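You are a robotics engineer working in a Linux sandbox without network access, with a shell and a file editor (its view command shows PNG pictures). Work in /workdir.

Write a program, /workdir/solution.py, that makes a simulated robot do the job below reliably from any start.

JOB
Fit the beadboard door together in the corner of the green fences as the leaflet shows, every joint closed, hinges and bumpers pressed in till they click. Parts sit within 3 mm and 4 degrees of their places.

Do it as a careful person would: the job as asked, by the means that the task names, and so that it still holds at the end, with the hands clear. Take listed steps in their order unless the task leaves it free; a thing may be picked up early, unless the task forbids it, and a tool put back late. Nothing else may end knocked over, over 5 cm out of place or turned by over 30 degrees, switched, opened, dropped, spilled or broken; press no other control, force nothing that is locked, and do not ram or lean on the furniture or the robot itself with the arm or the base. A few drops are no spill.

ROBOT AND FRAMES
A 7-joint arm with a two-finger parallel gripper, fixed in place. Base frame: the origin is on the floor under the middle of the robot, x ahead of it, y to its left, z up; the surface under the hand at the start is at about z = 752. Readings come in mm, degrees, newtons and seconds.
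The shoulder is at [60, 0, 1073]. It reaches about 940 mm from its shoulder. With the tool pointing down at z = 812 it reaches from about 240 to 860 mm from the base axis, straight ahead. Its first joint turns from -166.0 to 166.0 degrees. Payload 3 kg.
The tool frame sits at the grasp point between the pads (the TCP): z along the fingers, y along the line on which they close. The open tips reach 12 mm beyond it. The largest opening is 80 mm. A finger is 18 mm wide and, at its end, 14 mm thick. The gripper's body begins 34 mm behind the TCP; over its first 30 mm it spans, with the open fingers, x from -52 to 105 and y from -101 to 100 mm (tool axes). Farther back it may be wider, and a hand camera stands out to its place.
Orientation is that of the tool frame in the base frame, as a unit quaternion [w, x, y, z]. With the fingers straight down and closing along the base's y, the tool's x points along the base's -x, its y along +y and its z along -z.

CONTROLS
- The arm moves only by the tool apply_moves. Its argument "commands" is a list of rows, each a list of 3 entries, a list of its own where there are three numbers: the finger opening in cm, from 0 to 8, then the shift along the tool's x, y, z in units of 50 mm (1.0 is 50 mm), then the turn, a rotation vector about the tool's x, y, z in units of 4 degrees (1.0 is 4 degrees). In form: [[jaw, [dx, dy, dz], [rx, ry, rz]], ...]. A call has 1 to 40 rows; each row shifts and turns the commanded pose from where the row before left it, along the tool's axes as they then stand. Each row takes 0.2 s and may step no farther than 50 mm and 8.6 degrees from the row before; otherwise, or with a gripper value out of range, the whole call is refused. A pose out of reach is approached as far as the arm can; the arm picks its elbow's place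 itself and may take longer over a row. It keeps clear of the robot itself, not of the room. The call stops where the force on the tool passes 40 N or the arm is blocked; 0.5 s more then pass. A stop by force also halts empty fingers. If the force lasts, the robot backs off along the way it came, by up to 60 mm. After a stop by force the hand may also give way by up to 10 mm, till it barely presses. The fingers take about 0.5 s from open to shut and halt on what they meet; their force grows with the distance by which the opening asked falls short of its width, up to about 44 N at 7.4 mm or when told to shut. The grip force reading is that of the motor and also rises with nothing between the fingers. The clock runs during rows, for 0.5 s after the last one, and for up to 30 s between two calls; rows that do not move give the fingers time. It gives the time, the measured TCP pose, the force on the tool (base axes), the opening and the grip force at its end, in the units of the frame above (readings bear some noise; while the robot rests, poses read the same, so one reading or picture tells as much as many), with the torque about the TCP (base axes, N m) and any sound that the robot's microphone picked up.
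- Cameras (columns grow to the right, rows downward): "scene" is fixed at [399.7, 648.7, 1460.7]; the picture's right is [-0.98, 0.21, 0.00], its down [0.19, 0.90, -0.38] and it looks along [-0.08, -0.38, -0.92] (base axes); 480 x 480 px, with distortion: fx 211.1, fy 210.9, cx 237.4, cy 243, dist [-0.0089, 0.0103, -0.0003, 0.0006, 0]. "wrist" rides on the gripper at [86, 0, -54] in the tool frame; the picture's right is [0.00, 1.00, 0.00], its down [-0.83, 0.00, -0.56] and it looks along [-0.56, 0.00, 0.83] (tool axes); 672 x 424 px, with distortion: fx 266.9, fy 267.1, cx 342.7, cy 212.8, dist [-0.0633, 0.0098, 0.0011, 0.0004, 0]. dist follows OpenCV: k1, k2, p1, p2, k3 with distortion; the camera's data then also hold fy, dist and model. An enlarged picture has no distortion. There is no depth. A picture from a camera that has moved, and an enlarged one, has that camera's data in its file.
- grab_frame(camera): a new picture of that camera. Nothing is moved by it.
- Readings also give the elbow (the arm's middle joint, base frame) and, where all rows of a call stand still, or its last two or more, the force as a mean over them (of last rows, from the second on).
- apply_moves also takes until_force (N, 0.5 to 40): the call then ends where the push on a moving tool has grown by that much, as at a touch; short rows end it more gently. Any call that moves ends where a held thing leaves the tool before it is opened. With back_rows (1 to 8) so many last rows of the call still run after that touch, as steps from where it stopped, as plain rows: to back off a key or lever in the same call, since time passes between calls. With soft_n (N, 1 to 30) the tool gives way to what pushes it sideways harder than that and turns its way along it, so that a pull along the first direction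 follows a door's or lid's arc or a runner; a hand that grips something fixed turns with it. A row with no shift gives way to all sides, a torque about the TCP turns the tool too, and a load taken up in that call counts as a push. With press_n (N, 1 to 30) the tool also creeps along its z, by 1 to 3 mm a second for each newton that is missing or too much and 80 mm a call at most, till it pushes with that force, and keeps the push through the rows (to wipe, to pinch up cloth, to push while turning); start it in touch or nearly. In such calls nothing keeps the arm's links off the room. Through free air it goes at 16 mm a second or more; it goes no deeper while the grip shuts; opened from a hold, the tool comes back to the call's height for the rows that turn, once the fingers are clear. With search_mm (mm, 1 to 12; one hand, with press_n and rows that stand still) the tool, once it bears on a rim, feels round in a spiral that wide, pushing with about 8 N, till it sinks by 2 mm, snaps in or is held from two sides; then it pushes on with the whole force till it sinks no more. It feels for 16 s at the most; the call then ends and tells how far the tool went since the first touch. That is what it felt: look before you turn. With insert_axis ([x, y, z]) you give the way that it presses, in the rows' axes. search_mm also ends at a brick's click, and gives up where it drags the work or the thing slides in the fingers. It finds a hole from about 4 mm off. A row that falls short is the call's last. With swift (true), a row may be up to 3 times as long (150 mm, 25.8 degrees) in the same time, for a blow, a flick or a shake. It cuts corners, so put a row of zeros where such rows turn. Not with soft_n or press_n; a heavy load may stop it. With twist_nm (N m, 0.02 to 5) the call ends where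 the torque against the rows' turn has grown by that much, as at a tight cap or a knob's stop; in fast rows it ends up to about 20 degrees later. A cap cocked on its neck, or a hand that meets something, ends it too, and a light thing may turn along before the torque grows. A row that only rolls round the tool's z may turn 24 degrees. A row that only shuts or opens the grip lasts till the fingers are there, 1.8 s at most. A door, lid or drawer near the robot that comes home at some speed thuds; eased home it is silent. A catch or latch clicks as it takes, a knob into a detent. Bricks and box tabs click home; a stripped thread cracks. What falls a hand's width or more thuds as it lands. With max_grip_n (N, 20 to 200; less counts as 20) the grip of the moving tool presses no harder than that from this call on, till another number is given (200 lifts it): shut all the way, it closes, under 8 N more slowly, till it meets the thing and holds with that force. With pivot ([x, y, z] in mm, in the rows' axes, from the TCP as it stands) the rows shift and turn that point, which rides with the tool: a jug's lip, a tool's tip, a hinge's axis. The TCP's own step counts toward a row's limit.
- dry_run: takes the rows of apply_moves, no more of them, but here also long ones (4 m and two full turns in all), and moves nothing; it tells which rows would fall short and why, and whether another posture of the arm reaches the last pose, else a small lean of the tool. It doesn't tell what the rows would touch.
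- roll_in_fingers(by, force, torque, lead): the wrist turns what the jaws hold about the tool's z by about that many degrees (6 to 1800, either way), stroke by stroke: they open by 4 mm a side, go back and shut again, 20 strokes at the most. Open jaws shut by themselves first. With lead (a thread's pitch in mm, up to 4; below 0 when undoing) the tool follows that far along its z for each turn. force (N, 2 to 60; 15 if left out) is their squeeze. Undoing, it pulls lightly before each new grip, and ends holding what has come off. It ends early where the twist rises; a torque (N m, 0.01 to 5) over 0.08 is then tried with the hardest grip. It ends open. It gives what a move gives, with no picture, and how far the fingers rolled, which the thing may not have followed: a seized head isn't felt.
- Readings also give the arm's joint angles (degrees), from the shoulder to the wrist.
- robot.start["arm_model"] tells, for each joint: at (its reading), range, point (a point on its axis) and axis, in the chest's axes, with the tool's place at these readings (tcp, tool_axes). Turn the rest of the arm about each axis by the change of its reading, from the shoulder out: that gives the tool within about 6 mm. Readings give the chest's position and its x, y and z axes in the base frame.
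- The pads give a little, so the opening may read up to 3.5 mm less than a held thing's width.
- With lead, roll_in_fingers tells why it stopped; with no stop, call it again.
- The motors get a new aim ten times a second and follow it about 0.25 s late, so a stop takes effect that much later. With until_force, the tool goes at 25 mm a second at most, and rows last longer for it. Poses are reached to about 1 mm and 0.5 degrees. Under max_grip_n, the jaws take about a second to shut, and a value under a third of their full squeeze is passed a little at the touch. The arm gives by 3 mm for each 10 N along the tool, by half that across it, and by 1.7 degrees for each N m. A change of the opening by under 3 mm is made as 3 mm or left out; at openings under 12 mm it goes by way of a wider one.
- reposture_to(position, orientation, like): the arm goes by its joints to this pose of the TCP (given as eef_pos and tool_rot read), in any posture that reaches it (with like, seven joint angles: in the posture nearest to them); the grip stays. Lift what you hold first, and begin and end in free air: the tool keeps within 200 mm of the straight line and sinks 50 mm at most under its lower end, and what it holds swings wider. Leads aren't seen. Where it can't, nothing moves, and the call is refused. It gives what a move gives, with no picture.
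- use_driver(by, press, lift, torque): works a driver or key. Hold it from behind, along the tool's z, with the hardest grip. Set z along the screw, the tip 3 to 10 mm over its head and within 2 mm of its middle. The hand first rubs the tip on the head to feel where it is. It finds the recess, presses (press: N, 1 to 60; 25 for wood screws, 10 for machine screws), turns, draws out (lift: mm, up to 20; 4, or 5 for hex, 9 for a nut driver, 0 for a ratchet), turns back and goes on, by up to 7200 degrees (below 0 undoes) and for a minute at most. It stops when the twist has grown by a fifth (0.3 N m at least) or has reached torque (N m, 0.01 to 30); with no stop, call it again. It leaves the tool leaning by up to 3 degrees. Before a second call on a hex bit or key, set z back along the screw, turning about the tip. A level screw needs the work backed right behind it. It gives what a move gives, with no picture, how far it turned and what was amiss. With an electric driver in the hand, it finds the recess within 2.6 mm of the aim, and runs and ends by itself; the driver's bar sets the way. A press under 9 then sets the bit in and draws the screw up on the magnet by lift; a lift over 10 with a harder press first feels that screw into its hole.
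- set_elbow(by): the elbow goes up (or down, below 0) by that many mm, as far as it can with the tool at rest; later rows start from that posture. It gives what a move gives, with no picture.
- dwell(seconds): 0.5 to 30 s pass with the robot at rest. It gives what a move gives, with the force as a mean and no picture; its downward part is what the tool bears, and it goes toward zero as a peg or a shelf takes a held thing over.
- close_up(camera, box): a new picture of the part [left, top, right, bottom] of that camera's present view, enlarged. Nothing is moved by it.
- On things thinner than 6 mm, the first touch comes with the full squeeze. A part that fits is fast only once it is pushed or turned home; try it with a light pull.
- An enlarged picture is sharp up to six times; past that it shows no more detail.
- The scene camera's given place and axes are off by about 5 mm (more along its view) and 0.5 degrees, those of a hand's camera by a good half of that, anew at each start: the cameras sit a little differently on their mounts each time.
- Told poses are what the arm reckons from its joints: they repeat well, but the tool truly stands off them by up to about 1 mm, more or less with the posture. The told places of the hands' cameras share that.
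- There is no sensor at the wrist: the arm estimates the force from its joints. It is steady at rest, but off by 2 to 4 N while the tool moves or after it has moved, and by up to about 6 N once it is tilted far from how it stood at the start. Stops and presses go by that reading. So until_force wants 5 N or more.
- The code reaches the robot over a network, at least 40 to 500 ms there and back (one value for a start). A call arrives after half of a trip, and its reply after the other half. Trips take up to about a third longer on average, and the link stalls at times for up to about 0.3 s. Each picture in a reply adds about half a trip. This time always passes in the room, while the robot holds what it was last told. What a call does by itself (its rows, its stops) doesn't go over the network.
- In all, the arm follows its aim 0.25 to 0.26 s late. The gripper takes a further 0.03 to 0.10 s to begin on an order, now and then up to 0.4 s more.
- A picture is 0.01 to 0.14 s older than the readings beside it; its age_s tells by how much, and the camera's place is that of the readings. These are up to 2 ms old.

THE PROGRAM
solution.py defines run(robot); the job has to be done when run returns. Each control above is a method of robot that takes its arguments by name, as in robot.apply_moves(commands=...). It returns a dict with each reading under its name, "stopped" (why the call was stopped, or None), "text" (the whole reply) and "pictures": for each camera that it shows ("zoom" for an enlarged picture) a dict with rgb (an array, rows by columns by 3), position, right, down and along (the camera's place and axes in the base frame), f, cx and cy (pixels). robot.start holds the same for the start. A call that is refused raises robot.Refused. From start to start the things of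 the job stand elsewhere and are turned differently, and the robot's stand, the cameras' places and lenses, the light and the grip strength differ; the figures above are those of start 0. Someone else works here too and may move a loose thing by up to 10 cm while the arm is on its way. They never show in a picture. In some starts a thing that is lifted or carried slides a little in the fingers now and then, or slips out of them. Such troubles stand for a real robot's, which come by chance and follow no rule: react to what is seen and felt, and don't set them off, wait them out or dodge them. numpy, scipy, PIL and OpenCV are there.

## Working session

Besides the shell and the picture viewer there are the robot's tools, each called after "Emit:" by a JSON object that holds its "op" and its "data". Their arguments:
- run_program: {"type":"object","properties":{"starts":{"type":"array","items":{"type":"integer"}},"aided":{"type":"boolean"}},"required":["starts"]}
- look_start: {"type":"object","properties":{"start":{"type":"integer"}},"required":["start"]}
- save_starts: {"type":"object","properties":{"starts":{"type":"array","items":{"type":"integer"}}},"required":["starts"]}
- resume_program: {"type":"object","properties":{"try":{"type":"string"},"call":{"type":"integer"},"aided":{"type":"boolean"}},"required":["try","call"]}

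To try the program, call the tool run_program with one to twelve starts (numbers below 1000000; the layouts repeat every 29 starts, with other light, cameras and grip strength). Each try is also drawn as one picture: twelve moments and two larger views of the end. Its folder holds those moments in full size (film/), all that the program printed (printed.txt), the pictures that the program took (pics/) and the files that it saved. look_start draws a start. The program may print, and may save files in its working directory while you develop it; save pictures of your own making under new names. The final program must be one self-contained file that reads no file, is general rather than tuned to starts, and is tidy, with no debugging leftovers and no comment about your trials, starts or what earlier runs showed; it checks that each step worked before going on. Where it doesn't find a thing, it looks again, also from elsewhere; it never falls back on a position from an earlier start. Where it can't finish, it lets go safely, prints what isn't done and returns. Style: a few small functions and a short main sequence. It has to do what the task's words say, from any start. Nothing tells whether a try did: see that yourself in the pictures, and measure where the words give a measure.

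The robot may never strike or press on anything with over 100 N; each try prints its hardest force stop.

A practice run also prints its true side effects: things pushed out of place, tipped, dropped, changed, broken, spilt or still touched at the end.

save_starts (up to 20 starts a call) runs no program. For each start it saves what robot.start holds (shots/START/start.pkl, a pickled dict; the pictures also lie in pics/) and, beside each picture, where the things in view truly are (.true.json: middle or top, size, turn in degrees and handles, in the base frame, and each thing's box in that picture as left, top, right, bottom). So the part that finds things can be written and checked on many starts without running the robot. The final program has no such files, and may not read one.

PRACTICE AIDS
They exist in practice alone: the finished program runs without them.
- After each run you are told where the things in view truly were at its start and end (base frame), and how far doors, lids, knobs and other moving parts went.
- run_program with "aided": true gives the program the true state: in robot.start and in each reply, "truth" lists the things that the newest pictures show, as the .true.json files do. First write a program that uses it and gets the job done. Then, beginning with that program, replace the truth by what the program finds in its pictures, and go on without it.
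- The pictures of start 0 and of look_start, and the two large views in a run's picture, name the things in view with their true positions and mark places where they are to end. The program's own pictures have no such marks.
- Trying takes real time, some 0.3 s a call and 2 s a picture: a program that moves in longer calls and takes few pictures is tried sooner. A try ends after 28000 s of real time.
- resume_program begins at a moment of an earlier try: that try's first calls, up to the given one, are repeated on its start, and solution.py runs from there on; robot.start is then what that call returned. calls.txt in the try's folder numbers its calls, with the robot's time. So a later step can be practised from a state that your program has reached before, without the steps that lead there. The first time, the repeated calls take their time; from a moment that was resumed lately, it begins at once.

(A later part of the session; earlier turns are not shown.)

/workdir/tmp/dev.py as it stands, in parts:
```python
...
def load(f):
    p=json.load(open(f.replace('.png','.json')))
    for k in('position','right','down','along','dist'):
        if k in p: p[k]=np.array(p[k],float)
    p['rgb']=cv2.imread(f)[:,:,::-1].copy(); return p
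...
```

```bash
cd /workdir; cat src/vision.py
```

```text
# ---------------------------------------------------------------- shapes

def block(x0, x1, y0, y1, z0, z1):
    return np.array(list(itertools.product((x0, x1), (y0, y1), (z0, z1))), float)


def rod(x, y, *rings):
    """The corners of a round body along z, given as (radius, z) rings."""
    return np.array([(x, y, z) + radius * unit(angle) for radius, z in rings for angle in range(0, 360, 15)])


def ring(x, y, z, radius):
    points = rod(x, y, (radius, z + 0.05))
    return np.vstack([points, points[:1]])


class Solid:
    """A convex body."""

    def __init__(self, corners):
        self.corners, self.hull = corners, ConvexHull(corners)
        self.planes = self.hull.equations[np.unique(self.hull.equations.round(4), axis=0, return_index=True)[1]]

    def gap(self, points):
        """How far the points lie outside (below 0: inside)."""
        return (points @ self.planes[:, :3].T + self.planes[:, 3]).max(-1)

    def hides(self, points, eye):
        height = points @ self.planes[:, :3].T + self.planes[:, 3] + 0.03
        rate = (eye - points) @ self.planes[:, :3].T
        crossing = -height / np.where(np.abs(rate) < 1e-9, 1e-9, rate)
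        return np.where(rate < 0, crossing, 0).max(1).clip(0) < np.where(rate >= 0, crossing, 1).min(1).clip(max=1)

    def edges(self):
        """(start, end, one face's normal, the other's) for each edge."""
        normals = self.hull.equations[:, :3]
        for face, (corners, others) in enumerate(zip(self.hull.simplices, self.hull.neighbors)):
            for k, other in enumerate(others):
                if other > face and normals[face] @ normals[other] < 0.9999:
                    yield (*self.corners[np.delete(corners, k)], normals[face], normals[other])


class Shape:
    """What a thing looks like: convex bodies, lines drawn on them, and spots that show its colour."""

    def __init__(self, name, bodies, lines, colour, spots, pitch, period=360):
        self.name, self.colour, self.spots, self.pitch, self.period = name, colour, np.array(spots), pitch, period
        self.solids = [Solid(body) for body in bodies]
        self.level = self.spots[:, 2].mean()
        edges = [edge for solid in self.solids for edge in solid.edges()]
        edges += [(a, b, up(1), up(-1)) for line in lines for a, b in zip(line, line[1:])]
        samples = []
        for a, b, one, other in edges:
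            length = np.linalg.norm(b - a)
            count = max(1, round(length / pitch))
            samples += [(a + (b - a) * (k + 0.5) / count, (b - a) / length, one, other, [length / count] * 3)
                        for k in range(count)]
        samples = np.array(samples)
        buried = sum((solid.gap(samples[:, 0]) < 0.01 for solid in self.solids), np.zeros(len(samples))) > 1
        self.points, self.tangents, self.one, self.other, lengths = np.moveaxis(samples[~buried], 1, 0)
        self.lengths = lengths[:, 0]
        self.corners = np.vstack(list(bodies) + list(lines))
        self.size = np.linalg.norm(self.corners[:, :2], axis=1).max()

    def outline(self, frame, eye):
        """Points, tangents and lengths of the edges that show from the eye."""
        eye = frame.inverse()(eye)
        rays = eye - self.points
        shown = np.flatnonzero((rays * self.one).sum(1) * (rays * self.other).sum(1) < 0)
        for solid in self.solids:
            shown = shown[~solid.hides(self.points[shown], eye)]
        return frame(self.points[shown]), self.tangents[shown] @ frame.R.T, self.lengths[shown]


def spots(xs, ys, z):
    return list(itertools.product(xs, ys, [z]))


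def stile(name, holes):
    return Shape(name, [block(-27, 27, -130, 130, 0, 19)], [ring(x, y, 19, radius) for x, y, radius in holes],
                 "brown", spots((-21, 21), range(-120, 121, 30), 19), 2.5)


def hinge(name, frame, colour_spots):
    """The bodies are given upright, with the origin where the cup meets the door's face."""
    bodies = [rod(0, 0, (17.3, -11.5), (17.3, 0)), rod(0, 0, (19, 0), (19, 2)), block(-2.5, 14.5, -31, 31, 0, 2),
              block(-10, 8, -7, 7, 2, 19.5), block(-16.3, -2, -8.5, 8.5, 16, 69.5)]
    bodies += [rod(6, y, (3, -10), (4, -8.5), (4, 0)) for y in (-24, 24)]
    dots = [Frame((-1.2, 0, z), turn("y", 90))(ring(0, 0, 0, 3.75)) for z in (33.8, 55.7)]
    return Shape(name, [frame(body) for body in bodies], [frame(dot) for dot in dots], "grey", frame(colour_spots), 1.5)


def bumper(name, frame, colour_spots):
    """The bodies are given upright, with the origin under the head."""
    bodies = [rod(0, 0, (6.5, 0), (6.5, 8), (5.2, 9.5)), rod(0, 0, (1.7, -6.5), (2.5, -5.3), (2.5, 0))]
    return Shape(name, [frame(body) for body in bodies], [], "black", frame(colour_spots), 0.8)


# A hinge or a bumper lies with its tail, the end that will be on top, along x.
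HINGE_LYING = Frame((-25, 0, 19.3), turn("y", 92.4) @ turn("z", 180))
BUMPER_LYING = Frame((-4.75, 0, 6.5), turn("y", 90) @ turn("z", 180))
HINGE_SPOTS = [(-2, 0, z) for z in range(22, 66, 6)] + [(8, 0, 10), (8, -24, 1), (8, 24, 1), (14, 0, -5)]
BUMPER_SPOTS = [(0, y, z) for y in (-3.5, 0, 3.5) for z in (2.5, 6.5)]
CUPS, BUMPER_HOLES = [(-4.5, 75), (-4.5, -75)], [(-13, 112), (-13, -112)]

HINGE_STILE = stile("hinge stile", [(x, y, 17.5) for x, y in CUPS]
                    + [(x + 6, y + side, 4.3) for x, y in CUPS for side in (-24, 24)])
CLOSING_STILE = stile("closing stile", [(x, y, 2.8) for x, y in BUMPER_HOLES])
RAIL = Shape("rail", [block(-27, 27, -86, 86, 0, 19), block(-27, 17, -95, 95, 6.4, 12.6)], [],
             "brown", spots((-21, 21), range(-80, 81, 32), 19), 2.5)
SLAT = Shape("slat", [np.vstack([block(-21.3, 21.3, -75, 75, 0, 11.7), block(-20.4, 20.4, -75, 75, 0, 12.7)]),
                      block(-19.5, 19.5, -84.5, 84.5, 0, 6)], [], "white", spots((-15, 15), range(-66, 67, 33), 12.7), 2.5, 180)
HINGE = hinge("hinge", HINGE_LYING, HINGE_SPOTS)
BUMPER = bumper("bumper", BUMPER_LYING, BUMPER_SPOTS)
HOLDER = Shape("holder", [block(-20, 20, -45, 45, 0, 16)], [ring(0, y, 16, 2.8) for y in (-22, 22)],
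               "wood", spots((-12, 12), (-36, 0, 36), 16), 2.5, 180)
SHEET = np.array([(-210, 25, 49), (-210, 0, 0), (210, 0, 0), (210, 25, 49)], float)
LEAFLET = Shape("leaflet", [], [SHEET], "white", spots(range(-200, 201, 20), [2.5], 5), 3.0)
TENT = np.array([(x, y, z) for x in (-210, 210) for y, z in ((0, 0), (135, 265), (193, 0))], float)


# ---------------------------------------------------------------- finding things in a picture

EDGE_RANGE = (0.01, 0.06)
SLIDES = np.array([[(0.3, 0, 0), (0, 0, 0)], [(0, 0.3, 0), (0, 0, 0)], [(0, 0, 0), (0, 0, 0.3)]])


class Thing:
    """A shape at a place, with how well a picture bore that out."""

    def __init__(self, shape, frame, score=0.0):
        self.shape, self.frame, self.score = shape, frame, score

    def gap(self, points):
        local = self.frame.inverse()(points)
        return np.min([np.full(local.shape[:-1], 1e3)] + [solid.gap(local) for solid in self.shape.solids], axis=0)

    def hides(self, points, eye):
        back = self.frame.inverse()
        return np.any([solid.hides(back(points), back(eye)) for solid in self.shape.solids], axis=0)

    def overlaps(self, other):
        return any((a.gap(b.frame(b.shape.spots) - up(2)) < 1).mean() > 0.25 for a, b in ((self, other), (other, self)))


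def ramp(value, low, high):
    return np.clip((value - low) / (high - low), 0, 1)


class Sight:
    """The edges and colours of a view, apart from what the hand and other things hide."""

    def __init__(self, view, white, blockers):
        self.view, self.eye, self.blockers = view, view.camera.p, blockers
        red, green, blue = np.log(cv2.GaussianBlur(view.rgb, (0, 0), 0.8) / white + 0.06).transpose(2, 0, 1)
        self.tones = np.dstack([green, 2 * (red - green), 1.5 * (red - blue)])
        self.slopes = [cv2.Sobel(self.tones, -1, *axis) / 8 for axis in ((1, 0), (0, 1))]
        brown, pale = ramp(red - green, 0.2, 0.32), ramp(red - blue, 0.3, 0.18) * (1 - greenness(view.rgb / white * 200))
        light = np.log(cv2.medianBlur(view.rgb[..., 1].astype(np.uint8), 101) / white[1] + 0.06)
        self.colours = {"brown": brown, "white": pale * ramp(green - light, -0.7, -0.4), "grey": pale,
                        "black": ramp(green - light, -0.35, -0.7) * (1 - brown), "wood": (1 - brown) * (1 - pale)}

    def shows(self, points):
        pixels, flat = self.view.project(points), points.reshape(-1, 3)
        shown = ((pixels > 3) & (pixels < np.array(self.view.rgb.shape[1::-1]) - 4)).all(-1).ravel()
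        for thing in self.blockers:
            shown[shown] = ~thing.hides(flat[shown], self.eye)
        return shown.reshape(points.shape[:-1])

    def edge_strength(self, pixels, normals):
        """How steeply the tones change across an edge with these normals, less how they change along it."""
        gx, gy = (self.view.sample(slope, pixels) for slope in self.slopes)
        nx, ny = normals[..., :1], normals[..., 1:]
        return np.maximum(np.linalg.norm(gx * nx + gy * ny, axis=-1) - np.linalg.norm(gy * nx - gx * ny, axis=-1), 0)

    def trace(self, shape, frame):
        """The outline's points that show, their pixels and normals, their lengths, and the share that shows."""
        points, tangents, lengths = shape.outline(frame, self.eye)
        shown = self.shows(points)
        pixels = self.view.project(points)
        along = self.view.project(points + 0.2 * tangents) - pixels
        scale = np.linalg.norm(along, axis=1) + 1e-9
        weights = lengths * scale
        normals = along[:, ::-1] * (1, -1) / scale[:, None]
        return points[shown], pixels[shown], normals[shown], weights[shown], lengths[shown].sum() / lengths.sum()

    def score(self, shape, frame):
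        """From 0 to 1: how much of the outline and of the colour is there."""
        points, pixels, normals, weights, share = self.trace(shape, frame)
        inner = frame(shape.spots)
        inner = inner[self.shows(inner)]
        if len(points) < 12 or not len(inner):
            return 0.0
        slack = max(0.6, 0.3 * self.magnification(frame.p))
        strength = self.edge_strength(pixels[:, None] + normals[:, None] * slack * np.c_[-1:2], normals[:, None]).max(1)
        colour = self.view.sample(self.colours[shape.colour], self.view.project(inner)[None]).mean()
        return np.average(ramp(strength, *EDGE_RANGE), weights=weights) * ramp(colour, 0, 0.7) * ramp(share, -0.2, 0.6)

    def magnification(self, point):
        return self.view.focal[0] / np.linalg.norm(point - self.eye)

    def fit(self, shape, frame, doubt, moves=SLIDES):
        """Moves the shape, from up to `doubt` mm off, till its outline lies on the picture's edges."""
        for share in (1, 0.6, 0.35, 0.2, 0.1, 0.1):
            points, pixels, normals, weights, _ = self.trace(shape, frame)
            if len(points) < 12:
                break
            span = max(1.5, doubt * share * self.magnification(frame.p))
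            offsets = np.linspace(-span, span, 25)
            strength = self.edge_strength(pixels[:, None] + normals[:, None] * offsets[:, None], normals[:, None])
            merit = np.sqrt(strength) * (1 - 0.4 * (offsets / span) ** 2)
            near = np.abs(offsets - offsets[merit.argmax(1), None]) <= max(1.0, span / 12)
            pull = (strength * near) ** 2 + 1e-12
            found = (pull * offsets).sum(1) / pull.sum(1)
            weights = weights / weights.mean() * ramp((strength * near).max(1), *EDGE_RANGE)
            rates = np.array([((self.view.project(frame.nudged(*move)(frame.inverse()(points))) - pixels) * normals).sum(1)
                              for move in moves]).T
            amounts = np.zeros(len(moves))
            for scale in np.geomspace(span, max(0.5, span / 4), 6):
                trust = weights / (1 + ((found - rates @ amounts) / scale) ** 2) ** 2
                amounts = np.linalg.solve((rates.T * trust) @ rates + 0.02 * np.eye(len(moves)), (rates.T * trust) @ found)
            frame = frame.nudged(*np.tensordot(amounts, moves, 1))
        return Thing(shape, frame, self.score(shape, frame))

    def search(self, shape, middle, radius, yaws=None):
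        """The things of this shape that lie within the radius of the middle and at its height, best first."""
        pitch, level = shape.pitch, middle[2] + shape.level
        cells, margin = int(radius / pitch), int((1.3 * shape.size + 10) / pitch)
        half = (cells + margin) * pitch
        plan = Plan((middle[0] - half, middle[0] + half + 0.1, middle[1] - half, middle[1] + half + 0.1), pitch)
        colour = plan.draw(self.view, self.colours[shape.colour], level)
        if cv2.blur(colour, (9, 9))[margin:-margin, margin:-margin].max() < 0.45:
            return []
        shown = self.shows(plan.points(level))
        colour = np.where(shown, colour, 0.3)
        blur = max(0.01, 0.4 * pitch * self.magnification(middle))
        tones = plan.draw(self.view, cv2.GaussianBlur(self.tones, (0, 0), blur), level)
        gx, gy = (cv2.Sobel(tones, -1, *axis) / 8 for axis in ((1, 0), (0, 1)))
        across = [np.linalg.norm(gx * float(c) + gy * float(s), axis=-1) for c, s, _ in map(unit, np.arange(12) * 15)]
        edges = [np.where(shown, cv2.dilate(ramp(across[k] - across[k - 6], *EDGE_RANGE), np.ones((2, 2))), 0.3)
                 for k in range(12)]

        def cast(points):
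            """Where the points seem to lie on the plan, in cells from its middle."""
            seen = self.eye + (points - self.eye) * ((self.eye[2] - level) / (self.eye[2] - points[:, 2]))[:, None]
            return (seen - middle)[:, :2] / pitch

        def gather(images, places):
            starts = (np.round(places).astype(int) + margin).clip(0, 2 * margin)
            return sum(image[y:y + 2 * cells + 1, x:x + 2 * cells + 1] for image, (x, y) in zip(images, starts)) / len(starts)

        yaws = np.arange(0, 360 if shape.size < 60 else 180, min(15, 140 * pitch / shape.size)) if yaws is None else yaws
        scores = []
        for yaw in yaws:
            frame = Frame.flat(*middle, yaw)
            points, tangents, lengths = shape.outline(frame, self.eye)
            picks = np.searchsorted(np.cumsum(lengths), (np.arange(70) + 0.5) / 70 * lengths.sum())
            places = cast(points[picks])
            sides = np.round(bearing((cast(points[picks] + tangents[picks]) - places).T) / 15).astype(int) + 6
            scores.append(gather([edges[side % 12] for side in sides], places + 0.5)
                          * ramp(gather(itertools.repeat(colour), cast(frame(shape.spots))), 0, 0.7))
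        best, turns = np.max(scores, 0), np.argmax(scores, 0)
        peaks = np.argwhere((best == ndimage.maximum_filter(best, 7)) & (best > 0.3))
        found = []
        for row, column in sorted(peaks, key=lambda cell: -best[tuple(cell)])[:5]:
            place = middle + np.array([column - cells, row - cells, 0]) * pitch
            found += [self.fit(shape, Frame.flat(*place, yaws[turns[row, column]] + flip), 2.5 * pitch)
                      for flip in ([0, 180] if shape.colour == "brown" else [0])]
        return distinct(found)


def distinct(things):
    """The best-seen things that do not overlap."""
    kept = []
    for thing in sorted(things, key=lambda thing: -thing.score):
        if thing.score > 0.3 and not any(thing.overlaps(other) for other in kept):
            kept.append(thing)
    return kept
```

```bash
cd /workdir; cat tmp/exp.py; echo ------; cat tmp/dat.py; echo ------; cat tmp/t4.py; echo ------; cat tmp/dev.py; echo -----; cat solution.py | tail -60; cat tmp/lg.sh tmp/zs.py
```

```text
exec(open('/workdir/src/core.py').read())
import pickle
LOG=open('log.txt','w',buffering=1)
def log(*a): print(*[np.round(x,1) if isinstance(x,(np.ndarray,float)) else x for x in a],file=LOG)
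def truth(arm,pic=True):
    r=arm.robot.grab_frame(camera='scene') if pic else arm.reading
    return [(t['name'],arm.bench.inverse()(t['centre']),wrap(t['yaw']-arm.bench.yaw),t['tilt']) for t in r['truth']]
def st(arm,tag,s=None):
    r=arm.reading
    extra=[l for l in r['text'].split('\n') if l.split(':')[0] not in ('time_s','eef_pos','tool_rot','contact_force','ft_torque','gripper_width','grip_force','joint angles','elbow','chest position','chest axes','mean force') and 'joints allow' not in l]
    log(tag,'t',r['time_s'],'p',arm.pose.p,'a',tool_angles(arm.pose),'F',arm.force,'w',arm.width,r['grip_force'],[e[:200] for e in extra])
def zoom(arm,target,half):
    cam=arm.pose(CAMERA_MOUNT)
    v=arm.picture(); u,w=v.project(target); d=np.linalg.norm(target-v.camera.p)
    h=min(330,max(56,half*267/d))
    box=np.clip([u-h,w-h*.63,u+h,w+h*.63],0,[672,424,672,424])
    return arm.robot.close_up(camera='wrist',box=box.tolist())
def setup(robot):
    arm=Arm(robot)
    sc,arm.bench=max((match_jig(View(p)) for p in robot.start['pictures'].values()),key=lambda m:m[0])
    arm.move(Frame([*arm.pose.p[:2],max(arm.pose.p[2],310)],arm.pose.R))
    calibrate(arm,look_at_jig(arm))
    pickle.dump(dict(bench=(arm.bench.p,arm.bench.R),mount=(arm.mount.p,arm.mount.R)),open('cal.pkl','wb'))
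    return arm
def resume(robot,d):
    arm=Arm(robot); D=pickle.load(open(d+'/cal.pkl','rb')); arm.bench=Frame(*D['bench']); arm.mount=Frame(*D['mount'])
    pickle.dump(D,open('cal.pkl','wb'))
    return arm
def push(arm,end,heading,back,jaw,force,tipz):
    # end: where the fingers' leading face should end
    d=unit(heading)
    e=tool_pose(np.array([*end,tipz+TIP])-9.3*d,heading)
    a=e.shifted(-back*d)
    arm.move(Frame([*arm.aim.p[:2],max(arm.aim.p[2],55)],arm.aim.R),Frame([*a.p[:2],55],a.R),jaw=jaw)
    s=arm.move(a,until_force=8)
    if s: st(arm,' down',s)
    s=arm.move(e.shifted(-3*d),until_force=force,step=4)
    if s: st(arm,' push early',s)
    else: log('   F',arm.force)
    s=arm.move(e.shifted((4+force*.6)*d),until_force=force,step=1.5)
    log('  face off',(arm.pose.p-e.p)@d,'aim',(arm.aim.p-e.p)@d,'F',arm.force,'stopped' if s else '')
    b=e.shifted(((arm.pose.p-e.p)@d-4)*d)
    arm.move(b,b,b.shifted(up(25)))
def carry(arm,name,part,w,tip,slot):
    for k in range(4):
        opts=[]
        for d in (90,-90):
            g=tool_pose((0,0,tip+TIP),d)
            a,b=part@g,slot@g
            opts.append((max(abs(arm.wrist_state(a)[3]-45),abs(arm.wrist_state(b)[3]-45)),a,b))
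        _,a,b=min(opts,key=lambda o:o[0])
        arm.move(Frame([*arm.aim.p[:2],max(arm.aim.p[2],90)],arm.aim.R),a.shifted(up(70)),jaw=w+7)
        arm.move(a.shifted(up(24)),rest=1)
        t=min([t for t in truth(arm) if t[0]==name],key=lambda t:np.linalg.norm(t[1]-part.p))
        if np.linalg.norm((t[1]-part.p)[:2])<2: break
        part=Frame.flat(*t[1][:2],0,t[2]); log('moved',t)
    s=arm.move(a,until_force=8)
    if s: st(arm,' descend',s)
    arm.move(jaw=0,rest=5); log(' w',arm.width)
    s=arm.move(a.shifted(up(45)),b.shifted(up(30)),step=30,rest=1)
    if s: st(arm,' carry',s)
    arm.move(b.shifted(up(4)))
    st(arm,' lower',arm.move(b.shifted(up(-2)),until_force=6,step=1))
    arm.move(jaw=w+6,rest=3)
    arm.move(b.shifted(up(40)))
def touch(arm,a,d,dist,force=6):
    arm.move(a,rest=1)
    s=arm.move(a.shifted(np.array(d)*dist),until_force=force,step=0.7)
    p=arm.pose.p.copy(); f=arm.force
    arm.move(a)
    return p.round(1),f.round(1),s is not None

_mv=Arm.move
def _move(self,*g,**k):
    s=_mv(self,*g,**k)
    if s and 'as much as was asked' not in s: st(self,'!!STOP '+s[:150]); log('   joints',self.reading['joint angles'],self.reading['elbow'])
    snd=[l for l in self.reading['text'].split('\n') if 'sound' in l.lower() or 'click' in l or 'thud' in l or 'heard' in l]
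    if snd: log('   SOUND',snd)
    return s
Arm.move=_move
def lying(x,y,z,yaw):
    return Frame((x,y,z+19.3),turn('z',yaw)@turn('y',92.4)@turn('z',180))
def find(arm,name,near):
    T=[t for t in truth(arm)+[(t['name'],arm.bench.inverse()(t['centre']),wrap(t['yaw']-arm.bench.yaw),t['tilt']) for t in arm.robot.grab_frame(camera='wrist')['truth']] if t[0]==name]
    return min(T,key=lambda t:np.linalg.norm(t[1][:2]-near)) if T else None
------
import sys,pickle,glob; sys.path.insert(0,'/workdir/tmp'); sys.path.insert(0,'/workdir/src')
from dev import save,tile,load,grid
exec(open('/workdir/src/core.py').read())
def data(d):
    D=pickle.load(open(d+'/data.pkl','rb')); b=Frame(*D['bench']); m=Frame(*D['mount'])
    views=[]
    for t,p,w,pose,tr in D['pics']:
        v=View(p,b,m,w); v.tag=t; v.tool=Frame(*pose); views.append(v)
    tr=[(t['name'],b.inverse()(t['centre']),wrap(t['yaw']-b.yaw),t['tilt'],t['size']) for t in D['truth']]
    return views,tr,b,m
exec(open('/workdir/src/vision.py').read())
def tf(t):
    n,p,yaw=t[:3]
    if 'press' in n: return HINGE,Frame.flat(*(p-4*unit(yaw))[:2],0,yaw)
    if n=='door bumper': return BUMPER,Frame.flat(*(p-4.75*unit(yaw))[:2],0,yaw+180)
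    if n=='bumper holder': return HOLDER,Frame.flat(*p[:2],0,yaw+90)
    if n=='door leaflet': return LEAFLET,Frame.flat(*(p-96.5*unit(yaw+90))[:2],0,yaw)
    return {'hinge stile':HINGE_STILE,'closing stile':CLOSING_STILE,'door rail':RAIL,'beadboard slat':SLAT}[n],Frame.flat(*p[:2],0,yaw)
def overlay(v,items,crop=None,k=1):
    im=cv2.resize(v.rgb.astype(np.uint8),None,fx=k,fy=k,interpolation=cv2.INTER_CUBIC)
    for sh,f in items:
        P,_,_=sh.outline(f,v.camera.p)
        for u in (v.project(P)+.5)*k-.5:
            if 0<=u[0]<im.shape[1]-1 and 0<=u[1]<im.shape[0]-1: im[int(u[1]+.5),int(u[0]+.5)]=(0,255,255)
    if crop is not None:
        c=(v.project(crop[0])*k).astype(int); h=crop[1]
        im=np.pad(im,((h,h),(h,h),(0,0)))[max(c[1],0):max(c[1],0)+2*h,max(c[0],0):max(c[0],0)+2*h]
    return im
def white_of(V):
    v=[v for v in V if v.tag=='survey'][2]
    P=np.array(spots(range(20,300,20),(-50,-135,-230),12),float)
    return np.median(v.sample(v.rgb,v.project(P)[None])[0],0)
def fingers(v):
    w=v.opening/2
    B=[np.vstack([block(-11,11,s*(w-1),s*(w+16),-7,13.5),block(-13,13,s*(w+8),s*(w+36),-36,-34)]) for s in(1,-1)]
    return Thing(Shape('hand',B,[],'',[(0,0,0)],50),v.tool)
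------
exec(open('/workdir/tmp/dat.py').read())
import time
for s in map(int,sys.argv[1:]):
    V,T,b,m=data(f'/workdir/runs/017_start{s}'); W=white_of(V); t0=time.time()
    S=Sight(V[0],W,[fingers(V[0])])
    L=distinct([t for x in (-50,150,350) for t in S.search(LEAFLET,np.array([x,150.,0]),110,np.arange(-24,25,2))])
    tr=[tf(t) for t in T]; lf=[f for sh,f in tr if sh is LEAFLET][0]
    print(s,'leaflet',[(round(l.score,2),(l.frame.p-lf.p).round().tolist(),round(l.frame.yaw-lf.yaw,1)) for l in L],round(time.time()-t0))
    tent=Thing(Shape('t',[TENT],[],'',[(0,0,0)],50),L[0].frame)
    SS=[Sight(v,W,[fingers(v),tent]) for v in V if v.tag=='survey']
    found=[]
    for x in range(-400,800,160):
        for y in range(-260,240,150):
            c=np.array([x,y,0.]); P=c+np.array(spots(range(-120,121,40),range(-120,121,40),10))
            for S in sorted(SS,key=lambda S:-S.shows(P).mean()*S.magnification(c))[:1]:
                for sh in (HINGE_STILE,CLOSING_STILE,RAIL,SLAT,HINGE,BUMPER,HOLDER): found+=S.search(sh,c,85)
    found=distinct(found); o=[]
    for sh,f in tr:
        if sh is LEAFLET: continue
        c=[t for t in found if t.shape is sh and np.linalg.norm(t.frame.p-f.p)<8]
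        if c: found.remove(c[0]); o.append('%s %.2f(%.1f,%.0f)'%(sh.name[:2]+sh.name[-1],c[0].score,np.linalg.norm(c[0].frame.p-f.p),wrap(c[0].frame.yaw-f.yaw,sh.period)))
        else: o.append('MISS %s %s'%(sh.name,f.p.round()))
    print('  ',' '.join(o)); print('   false',[(t.shape.name,round(t.score,2),t.frame.p[:2].round().tolist()) for t in found],round(time.time()-t0))
------
import numpy as np, cv2, json, glob, pickle, sys
from scipy.spatial.transform import Rotation as Rot
from scipy.optimize import least_squares
def load(f):
    p=json.load(open(f.replace('.png','.json')))
    for k in('position','right','down','along','dist'):
        if k in p: p[k]=np.array(p[k],float)
    p['rgb']=cv2.imread(f)[:,:,::-1].copy(); return p
def camRT(p,d=None):
    R=np.c_[p['right'],p['down'],p['along']]; t=p['position']
    if d is not None: t=t+R@d[:3]; R=R@Rot.from_rotvec(np.radians(d[3:6])).as_matrix()
    return R,t
def proj(p,P,d=None):
    R,t=camRT(p,d)
    Q=(np.atleast_2d(np.array(P,float))-t)@R
    x=Q[:,0]/Q[:,2]; y=Q[:,1]/Q[:,2]
    if d is not None and len(d)>6: x=x*(1+d[6]/100); y=y*(1+d[6]/100)
    if 'dist' in p:
        k1,k2,p1,p2,k3=p['dist']; r2=x*x+y*y; k=1+k1*r2+k2*r2*r2+k3*r2**3
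        x,y=x*k+2*p1*x*y+p2*(r2+2*x*x), y*k+p1*(r2+2*y*y)+2*p2*x*y
    uv=np.c_[p['f']*x+p['cx'],p.get('fy',p['f'])*y+p['cy']]
    uv[Q[:,2]<1]=-1e4
    return uv
def ray(p,uv,d=None):
    R,t=camRT(p,d)
    K=np.array([[p['f'],0,p['cx']],[0,p.get('fy',p['f']),p['cy']],[0,0,1]])
    n=cv2.undistortPointsIter(np.array(uv,float).reshape(-1,1,2),K,p.get('dist',np.zeros(5)),None,None,(3,40,1e-9)).reshape(-1,2)
    return t,np.c_[n,np.ones(len(n))]@R.T
def hit(p,uv,z,d=None):
    t,r=ray(p,uv,d); return t+r*((z-t[2])/r[:,2])[:,None]
def ortho(p,o,yaw,xr,yr,z,res,d=None):
    xs=np.arange(xr[0],xr[1],res); ys=np.arange(yr[1],yr[0],-res)
    X,Y=np.meshgrid(xs,ys); c,s=np.cos(np.radians(yaw)),np.sin(np.radians(yaw))
    P=np.c_[o[0]+c*X.ravel()-s*Y.ravel(),o[1]+s*X.ravel()+c*Y.ravel(),np.full(X.size,z)]
    uv=proj(p,P,d).reshape(*X.shape,2).astype(np.float32)
    return cv2.remap(p['rgb'],uv[...,0],uv[...,1],cv2.INTER_CUBIC)
def save(f,im): cv2.imwrite(f,im[:,:,::-1] if im.ndim==3 else im)
def tile(ims,cols):
    h=max(i.shape[0] for i in ims); w=max(i.shape[1] for i in ims)
    M=np.zeros((-(-len(ims)//cols)*h,cols*w,3),np.uint8)
    for k,i in enumerate(ims):
        if i.ndim==2: i=np.dstack([i]*3)
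        M[k//cols*h:k//cols*h+i.shape[0],k%cols*w:k%cols*w+i.shape[1]]=i
    return M
def grid(im,xr,yr,res,step):
    im=im.copy()
    for x in np.arange(np.ceil(xr[0]/step)*step,xr[1],step):
        u=int(round((x-xr[0])/res)); im[::4,min(u,im.shape[1]-1)]=(0,255,255); cv2.putText(im,'%g'%x,(u+1,10),0,.33,(255,255,0))
    for y in np.arange(np.ceil(yr[0]/step)*step,yr[1],step):
        v=int(round((yr[1]-y)/res)); im[min(v,im.shape[0]-1),::4]=(0,255,255); cv2.putText(im,'%g'%y,(0,v-1),0,.33,(255,255,0))
    return im
-----
exec(open('/workdir/tmp/exp.py').read())
def lane(x,y,heading=180,lean=22,z=390):
    p=tool_pose((0,0,0),heading,lean); return p.shifted(np.array([x,y,z])-p(CAMERA_MOUNT))
def run(robot):
    arm=setup(robot); pics=[]; T={}
    def keep(tag,r,k):
        pics.append((tag,r['pictures'][k],arm.width,(arm.pose.p,arm.pose.R),r['truth']))
        for t in r['truth']: T[(t['name'],tuple(t['centre']))]=t
    arm.move(lane(100,-230,90,-5),rest=2); keep('leaflet',robot.grab_frame(camera='wrist'),'wrist')
    for x in (-280,-65,150,375,600):
        arm.move(lane(x,-110),rest=2); keep('survey',robot.grab_frame(camera='wrist'),'wrist')
        v=View(pics[-1][1],arm.bench,arm.mount)
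        for t in list(T.values()):
            p=arm.bench.inverse()(t['centre'])
            if t['name']=='door leaflet' or min((-280,-65,150,375,600),key=lambda X:abs(X-40-p[0]))!=x or t['name']=='beadboard slat': continue
            u,w=v.project(p); h=np.clip(267/np.linalg.norm(p-v.camera.p)*(100 if 'press' in t['name'] or 'bump' in t['name'] else 230),56,336)
            u=np.clip(u,h,672-h); w=np.clip(w,h*.63,424-h*.63)
            keep(t['name'],robot.close_up(camera='wrist',box=[u-h,w-h*.63,u+h,w+h*.63]),'zoom')
    pickle.dump(dict(bench=(arm.bench.p,arm.bench.R),mount=(arm.mount.p,arm.mount.R),pics=pics,truth=list(T.values())),open('data.pkl','wb'))
#!/bin/bash
d=${1:-$(ls -dt /workdir/runs/*/ | head -1)}
sed -e 's/the force on the tool changed by as much as was asked; the commanded pose now lies on the row.s line, as far along as the tool got/F/' -e "s/'stops so far[^']*',\? \?//" -e 's/array//g' -e 's/np.float64//g' -e 's/  */ /g' $d/log.txt | cut -c1-260
import sys; sys.path.insert(0,'/workdir/tmp')
from dev import *
import os
d=sorted(glob.glob('/workdir/runs/*'))[-1] if len(sys.argv)<4 else sys.argv[3]
fs=sorted(glob.glob(d+'/pics/*zoom.png'))[-int(sys.argv[1]):]
c=int(sys.argv[2]); w=1512//c
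save('/workdir/tmp/m1.png',tile([cv2.resize(cv2.imread(f)[:,:,::-1],(w,int(w*.628)),interpolation=cv2.INTER_AREA) for f in fs],c))
```

View /workdir/start0/pics/000_scene.png

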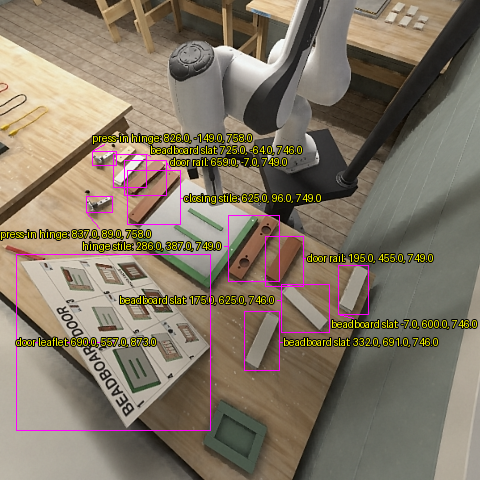

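```bash
cd /workdir; cat tmp/lay.py; cat tmp/far.py; cat tmp/hm.py; head -c 600 tmp/jigs0.json; ls shots/0 shots/0/pics; python3 -c "
import json,glob
print(json.dumps(json.load(open(glob.glob('shots/0/pics/*scene.true.json')[0])))[:2500])"
```

```text
import sys; sys.path.insert(0,'/workdir/tmp')
from dev import *
J=json.load(open('/workdir/tmp/jigs0.json'))
ims=[];allp={}
for s in range(29):
    t=json.load(open(f'/workdir/shots/{s}/pics/000_scene.true.json'))['things']+json.load(open(f'/workdir/shots/{s}/pics/000_wrist.true.json'))['things']
    x0,y0,yaw=J[str(s)]; yaw=round(yaw/45)*45
    Rj=Rot.from_euler('z',-yaw,degrees=True).as_matrix()[:2,:2]
    im=np.full((250,400,3),255,np.uint8)
    px=lambda P:np.int32(np.c_[(np.atleast_2d(P)[:,0]+600)/3.6,(480-np.atleast_2d(P)[:,1])/3.6]*16)
    cv2.polylines(im,[px([[-24,24],[324,24],[324,-290],[-24,-290]])],True,(0,150,0),1,16,4)
    sh=Rj@([60-x0,-y0]); cv2.circle(im,tuple(px(sh)[0]),int(799/3.6*16),(200,200,200),1,16,4)
    for o in t:
        c=Rj@(np.array(o['centre'][:2])-[x0,y0]); a=np.radians(o['yaw']-yaw); w,l=o['size'][:2]
        if 'hinge' in o['name'] and 'press' in o['name']: w,l=81,62
        R=np.array([[np.cos(a),-np.sin(a)],[np.sin(a),np.cos(a)]])
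        P=c+np.array([[w,l],[-w,l],[-w,-l],[w,-l]])/2@R.T
        col=dict(h=(200,0,0),c=(200,0,200),d=(150,80,0),b=(0,0,255),p=(0,0,0))[o['name'][0]]
        cv2.polylines(im,[px(P)],True,col,1,16,4); cv2.line(im,tuple(px(c)[0]),tuple(px(c+R[:,0]*w/2)[0]),col,1,16,4)
        allp.setdefault(o['name'],[]).append([*c,(o['yaw']-yaw+180)%360-180])
    cv2.putText(im,str(s),(5,20),0,.6,(0,0,0)); ims.append(im)
    allp.setdefault('shoulder',[]).append([*sh,0])
save('/workdir/tmp/m1.png',tile(ims,5))
for k,v in allp.items(): print(k,np.min(v,0).round(),np.max(v,0).round())
import sys; sys.path.insert(0,'/workdir/tmp')
from dev import *
J=json.load(open('/workdir/tmp/jigs0.json'))
for s in range(29):
    T={}
    for f in glob.glob(f'shots/{s}/pics/*.true.json'):
        for t in json.load(open(f))['things']: T[(t['name'],tuple(np.round(t['centre'])))]=t
    o=[]
    for (n,c),t in T.items():
        r=np.hypot(c[0]-60,c[1]); b=np.degrees(np.arctan2(c[1],c[0]-60))
        if n!='door leaflet' and r>770: o.append('%s %d/%d'%(n.split()[-1][:4],r,(t['yaw']-b+180)%360-180))
    print(s,len(T),', '.join(o))
import sys; sys.path.insert(0,'/workdir/tmp')
from meas import *
zs=[load(f) for f in sorted(glob.glob('/workdir/runs/008_start0/pics/*zoom.png'))]
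def tri(obs):
    r=least_squares(lambda X:np.concatenate([proj(zs[i],X,D)[0]-uv for i,uv in obs.items()]),[837,89,750]); return r.x,np.abs(r.fun).max()
F=dict(A={0:(288,105),1:(355,148),2:(196,240),3:(215,281),4:(500,201),5:(505,246)},B={0:(349,216),1:(357,237),2:(330,244),3:(329,251),4:(374,244),5:(372,251)},
 SR={1:(494,372),0:(559,343),2:(549,184),4:(272,402)},SL={1:(227,375),2:(510,371),4:(124,254),5:(158,191)},
 t1={0:(215,55),1:(295,79),2:(126,260),4:(559,134),5:(589,203)},t2={1:(412,78),2:(114,197),4:(592,195),5:(578,266)},
 k1={0:(355,337),2:(420,311),4:(270,290)},k2={0:(427,303),2:(425,268),4:(308,326)},
 dR={2:(643,190),3:(548,116),0:(592,410)},dL={4:(50,277),5:(68,196),3:(640,311)})
P={k:tri(v) for k,v in F.items()}
zc=P['A'][0]-P['B'][0]; zc/=np.linalg.norm(zc); yc=P['SR'][0]-P['SL'][0]; yc-=zc*(yc@zc); yc/=np.linalg.norm(yc); xc=np.cross(yc,zc)
if xc[2]<0: xc=-xc; yc=-yc
R=np.c_[xc,yc,zc]; o=(P['SR'][0]+P['SL'][0])/2-6*xc-2.5*zc
if __name__=='__main__':
    print(R.round(3),o)
    for k,(X,e) in P.items(): print(k,X.round(1),((X-o)@R).round(1),round(e,1))
{"0": [476.47, 475.29, -46.0], "1": [369.49, 579.87, -44.0], "2": [481.47, 465.29, -46.0], "3": [436.47, 575.29, -46.0], "4": [441.47, 500.29, -46.0], "5": [404.49, 604.87, -44.0], "6": [366.47, 575.29, -46.0], "7": [361.47, 575.29, -46.0], "8": [476.47, 540.29, -46.0], "9": [504.49, 504.87, -44.0], "10": [459.49, 464.87, -44.0], "11": [713.0, 195.0, -90.0], "12": [366.47, 575.29, -46.0], "13": [436.47, 500.29, -46.0], "14": [431.47, 645.29, -46.0], "15": [434.49, 499.87, -44.0], "16": [406.47, 615.29, -46.0], "17": [436.47, 575.29, -46.0], "18": [476.47, 530.29, -46.0], "19": [459.49, 464.87,shots/0:
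pics
start.pkl

shots/0/pics:
000_scene.json
000_scene.png
000_scene.true.json
000_wrist.json
000_wrist.png
000_wrist.true.json
{"time_s": 0.0, "things": [{"name": "hinge stile", "centre": [286.0, 387.0, 749.0], "size": [54.0, 260.0, 19.0], "yaw": -45.0, "tilt": 0, "foot_top_z": [740.0, 759.0], "box": [228, 215, 279, 281]}, {"name": "closing stile", "centre": [625.0, 96.0, 749.0], "size": [54.0, 260.0, 19.0], "yaw": 138.0, "tilt": 0, "foot_top_z": [740.0, 759.0], "box": [127, 170, 180, 224]}, {"name": "door rail", "centre": [195.0, 455.0, 749.0], "size": [54.0, 190.0, 19.0], "yaw": -44.0, "tilt": 0, "foot_top_z": [740.0, 759.0], "box": [265, 236, 303, 286]}, {"name": "door rail", "centre": [659.0, -7.0, 749.0], "size": [54.0, 190.0, 19.0], "yaw": 131.0, "tilt": 0, "foot_top_z": [740.0, 759.0], "box": [124, 160, 166, 195]}, {"name": "beadboard slat", "centre": [175.0, 625.0, 746.0], "size": [43.0, 169.0, 13.0], "yaw": -148.0, "tilt": 0, "foot_top_z": [740.0, 752.0], "box": [281, 284, 329, 332]}, {"name": "beadboard slat", "centre": [725.0, -64.0, 746.0], "size": [43.0, 169.0, 13.0], "yaw": -40.0, "tilt": 0, "foot_top_z": [740.0, 752.0], "box": [113, 154, 146, 187]}, {"name": "beadboard slat", "centre": [332.0, 691.0, 746.0], "size": [43.0, 169.0, 13.0], "yaw": 140.0, "tilt": 0, "foot_top_z": [740.0, 752.0], "box": [244, 311, 279, 370]}, {"name": "beadboard slat", "centre": [-7.0, 600.0, 746.0], "size": [43.0, 169.0, 13.0], "yaw": -44.0, "tilt": 0, "foot_top_z": [740.0, 752.0], "box": [338, 265, 368, 314]}, {"name": "press-in hinge", "centre": [826.0, -149.0, 758.0], "size": [38.0, 62.0, 81.0], "yaw": -141.0, "tilt": 92, "foot_top_z": [737.0, 778.0], "box": [92, 151, 116, 165]}, {"name": "press-in hinge", "centre": [837.0, 89.0, 758.0], "size": [38.0, 62.0, 81.0], "yaw": -154.0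, "tilt": 92, "foot_top_z": [737.0, 778.0], "box": [86, 196, 112, 212]}, {"name": "door bumper", "centre": [795.0, -215.0, 746.0], "size": [13.0, 13.0, 16.0], "yaw": 113.0, "tilt": 90, "foot_top_z": [740.0, 753.0]}, {"name": "door leaflet", "centre": [690.0, 557.0, 873.0], "size": [420.0, 193.0, 265.0], "yaw": -56.0, "tilt": 0, "foot_top_z": [740.0, 1005.0], "box": [16, 254, 210, 430]}]}
```

```bash
cd /workdir; rm -f tmp/m1.png; export OMP_NUM_THREADS=1; python3 tmp/lay.py; python3 tmp/far.py
```

```text
hinge stile [-130. -197. -173.] [-72.  -8. 172.]
closing stile [ 297. -182. -180.] [403.  86. 179.]
door rail [-214. -219. -180.] [494. 131. 179.]
beadboard slat [-430. -284. -175.] [704. 147. 177.]
press-in hinge [ 265. -261. -175.] [713. 163. 173.]
door bumper [ 311. -318. -173.] [746. 160. 178.]
door leaflet [ 53. 209. -11.] [ 93. 218.   0.]
shoulder [  31. -730.    0.] [ 201. -603.    0.]
bumper holder [ 608. -253.   90.] [ 632. -227.   90.]
0 12 hing 780/-129, hing 782/-160
1 13 rail 797/7, slat 846/-9
2 13 hing 803/-36, hing 850/-155, bump 788/152
3 12 
4 13 hing 840/-78
5 12 slat 846/69, hing 806/-42
6 12 slat 830/-162, hing 776/130
7 11 slat 835/-90, bump 787/173
8 12 slat 830/17, hing 820/-69, hing 854/55
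9 12 hing 803/46, hing 849/21, bump 786/-80
10 13 slat 827/-121, hing 828/93
11 12 slat 797/155
12 12 rail 792/5, slat 794/42
13 11 slat 788/128, hing 773/-135
14 13 slat 855/-58, hing 856/-30, bump 862/32
15 13 hing 773/-77, hing 869/109, bump 825/-110
16 13 slat 841/-149, slat 784/-37, hing 771/48, bump 824/-101, bump 777/65
17 12 hing 842/127, bump 784/-162
18 12 slat 806/47, hing 805/30, hing 788/175
19 13 hing 792/-152, hing 788/-66, bump 822/167
20 13 slat 782/167, bump 792/-114
21 13 slat 793/-161, bump 801/-113
22 10 slat 854/-17
23 12 slat 860/-30, hing 820/-47
24 12 hing 803/16, hing 870/11, bump 864/77
25 10 slat 814/-129, slat 870/-35, slat 786/-119
26 13 slat 827/-45, hing 794/87, hing 788/141, bump 829/-82
27 12 slat 870/-38, hing 790/-87, hing 805/-105, bump 847/129
28 12 rail 788/164, hing 794/-113
```

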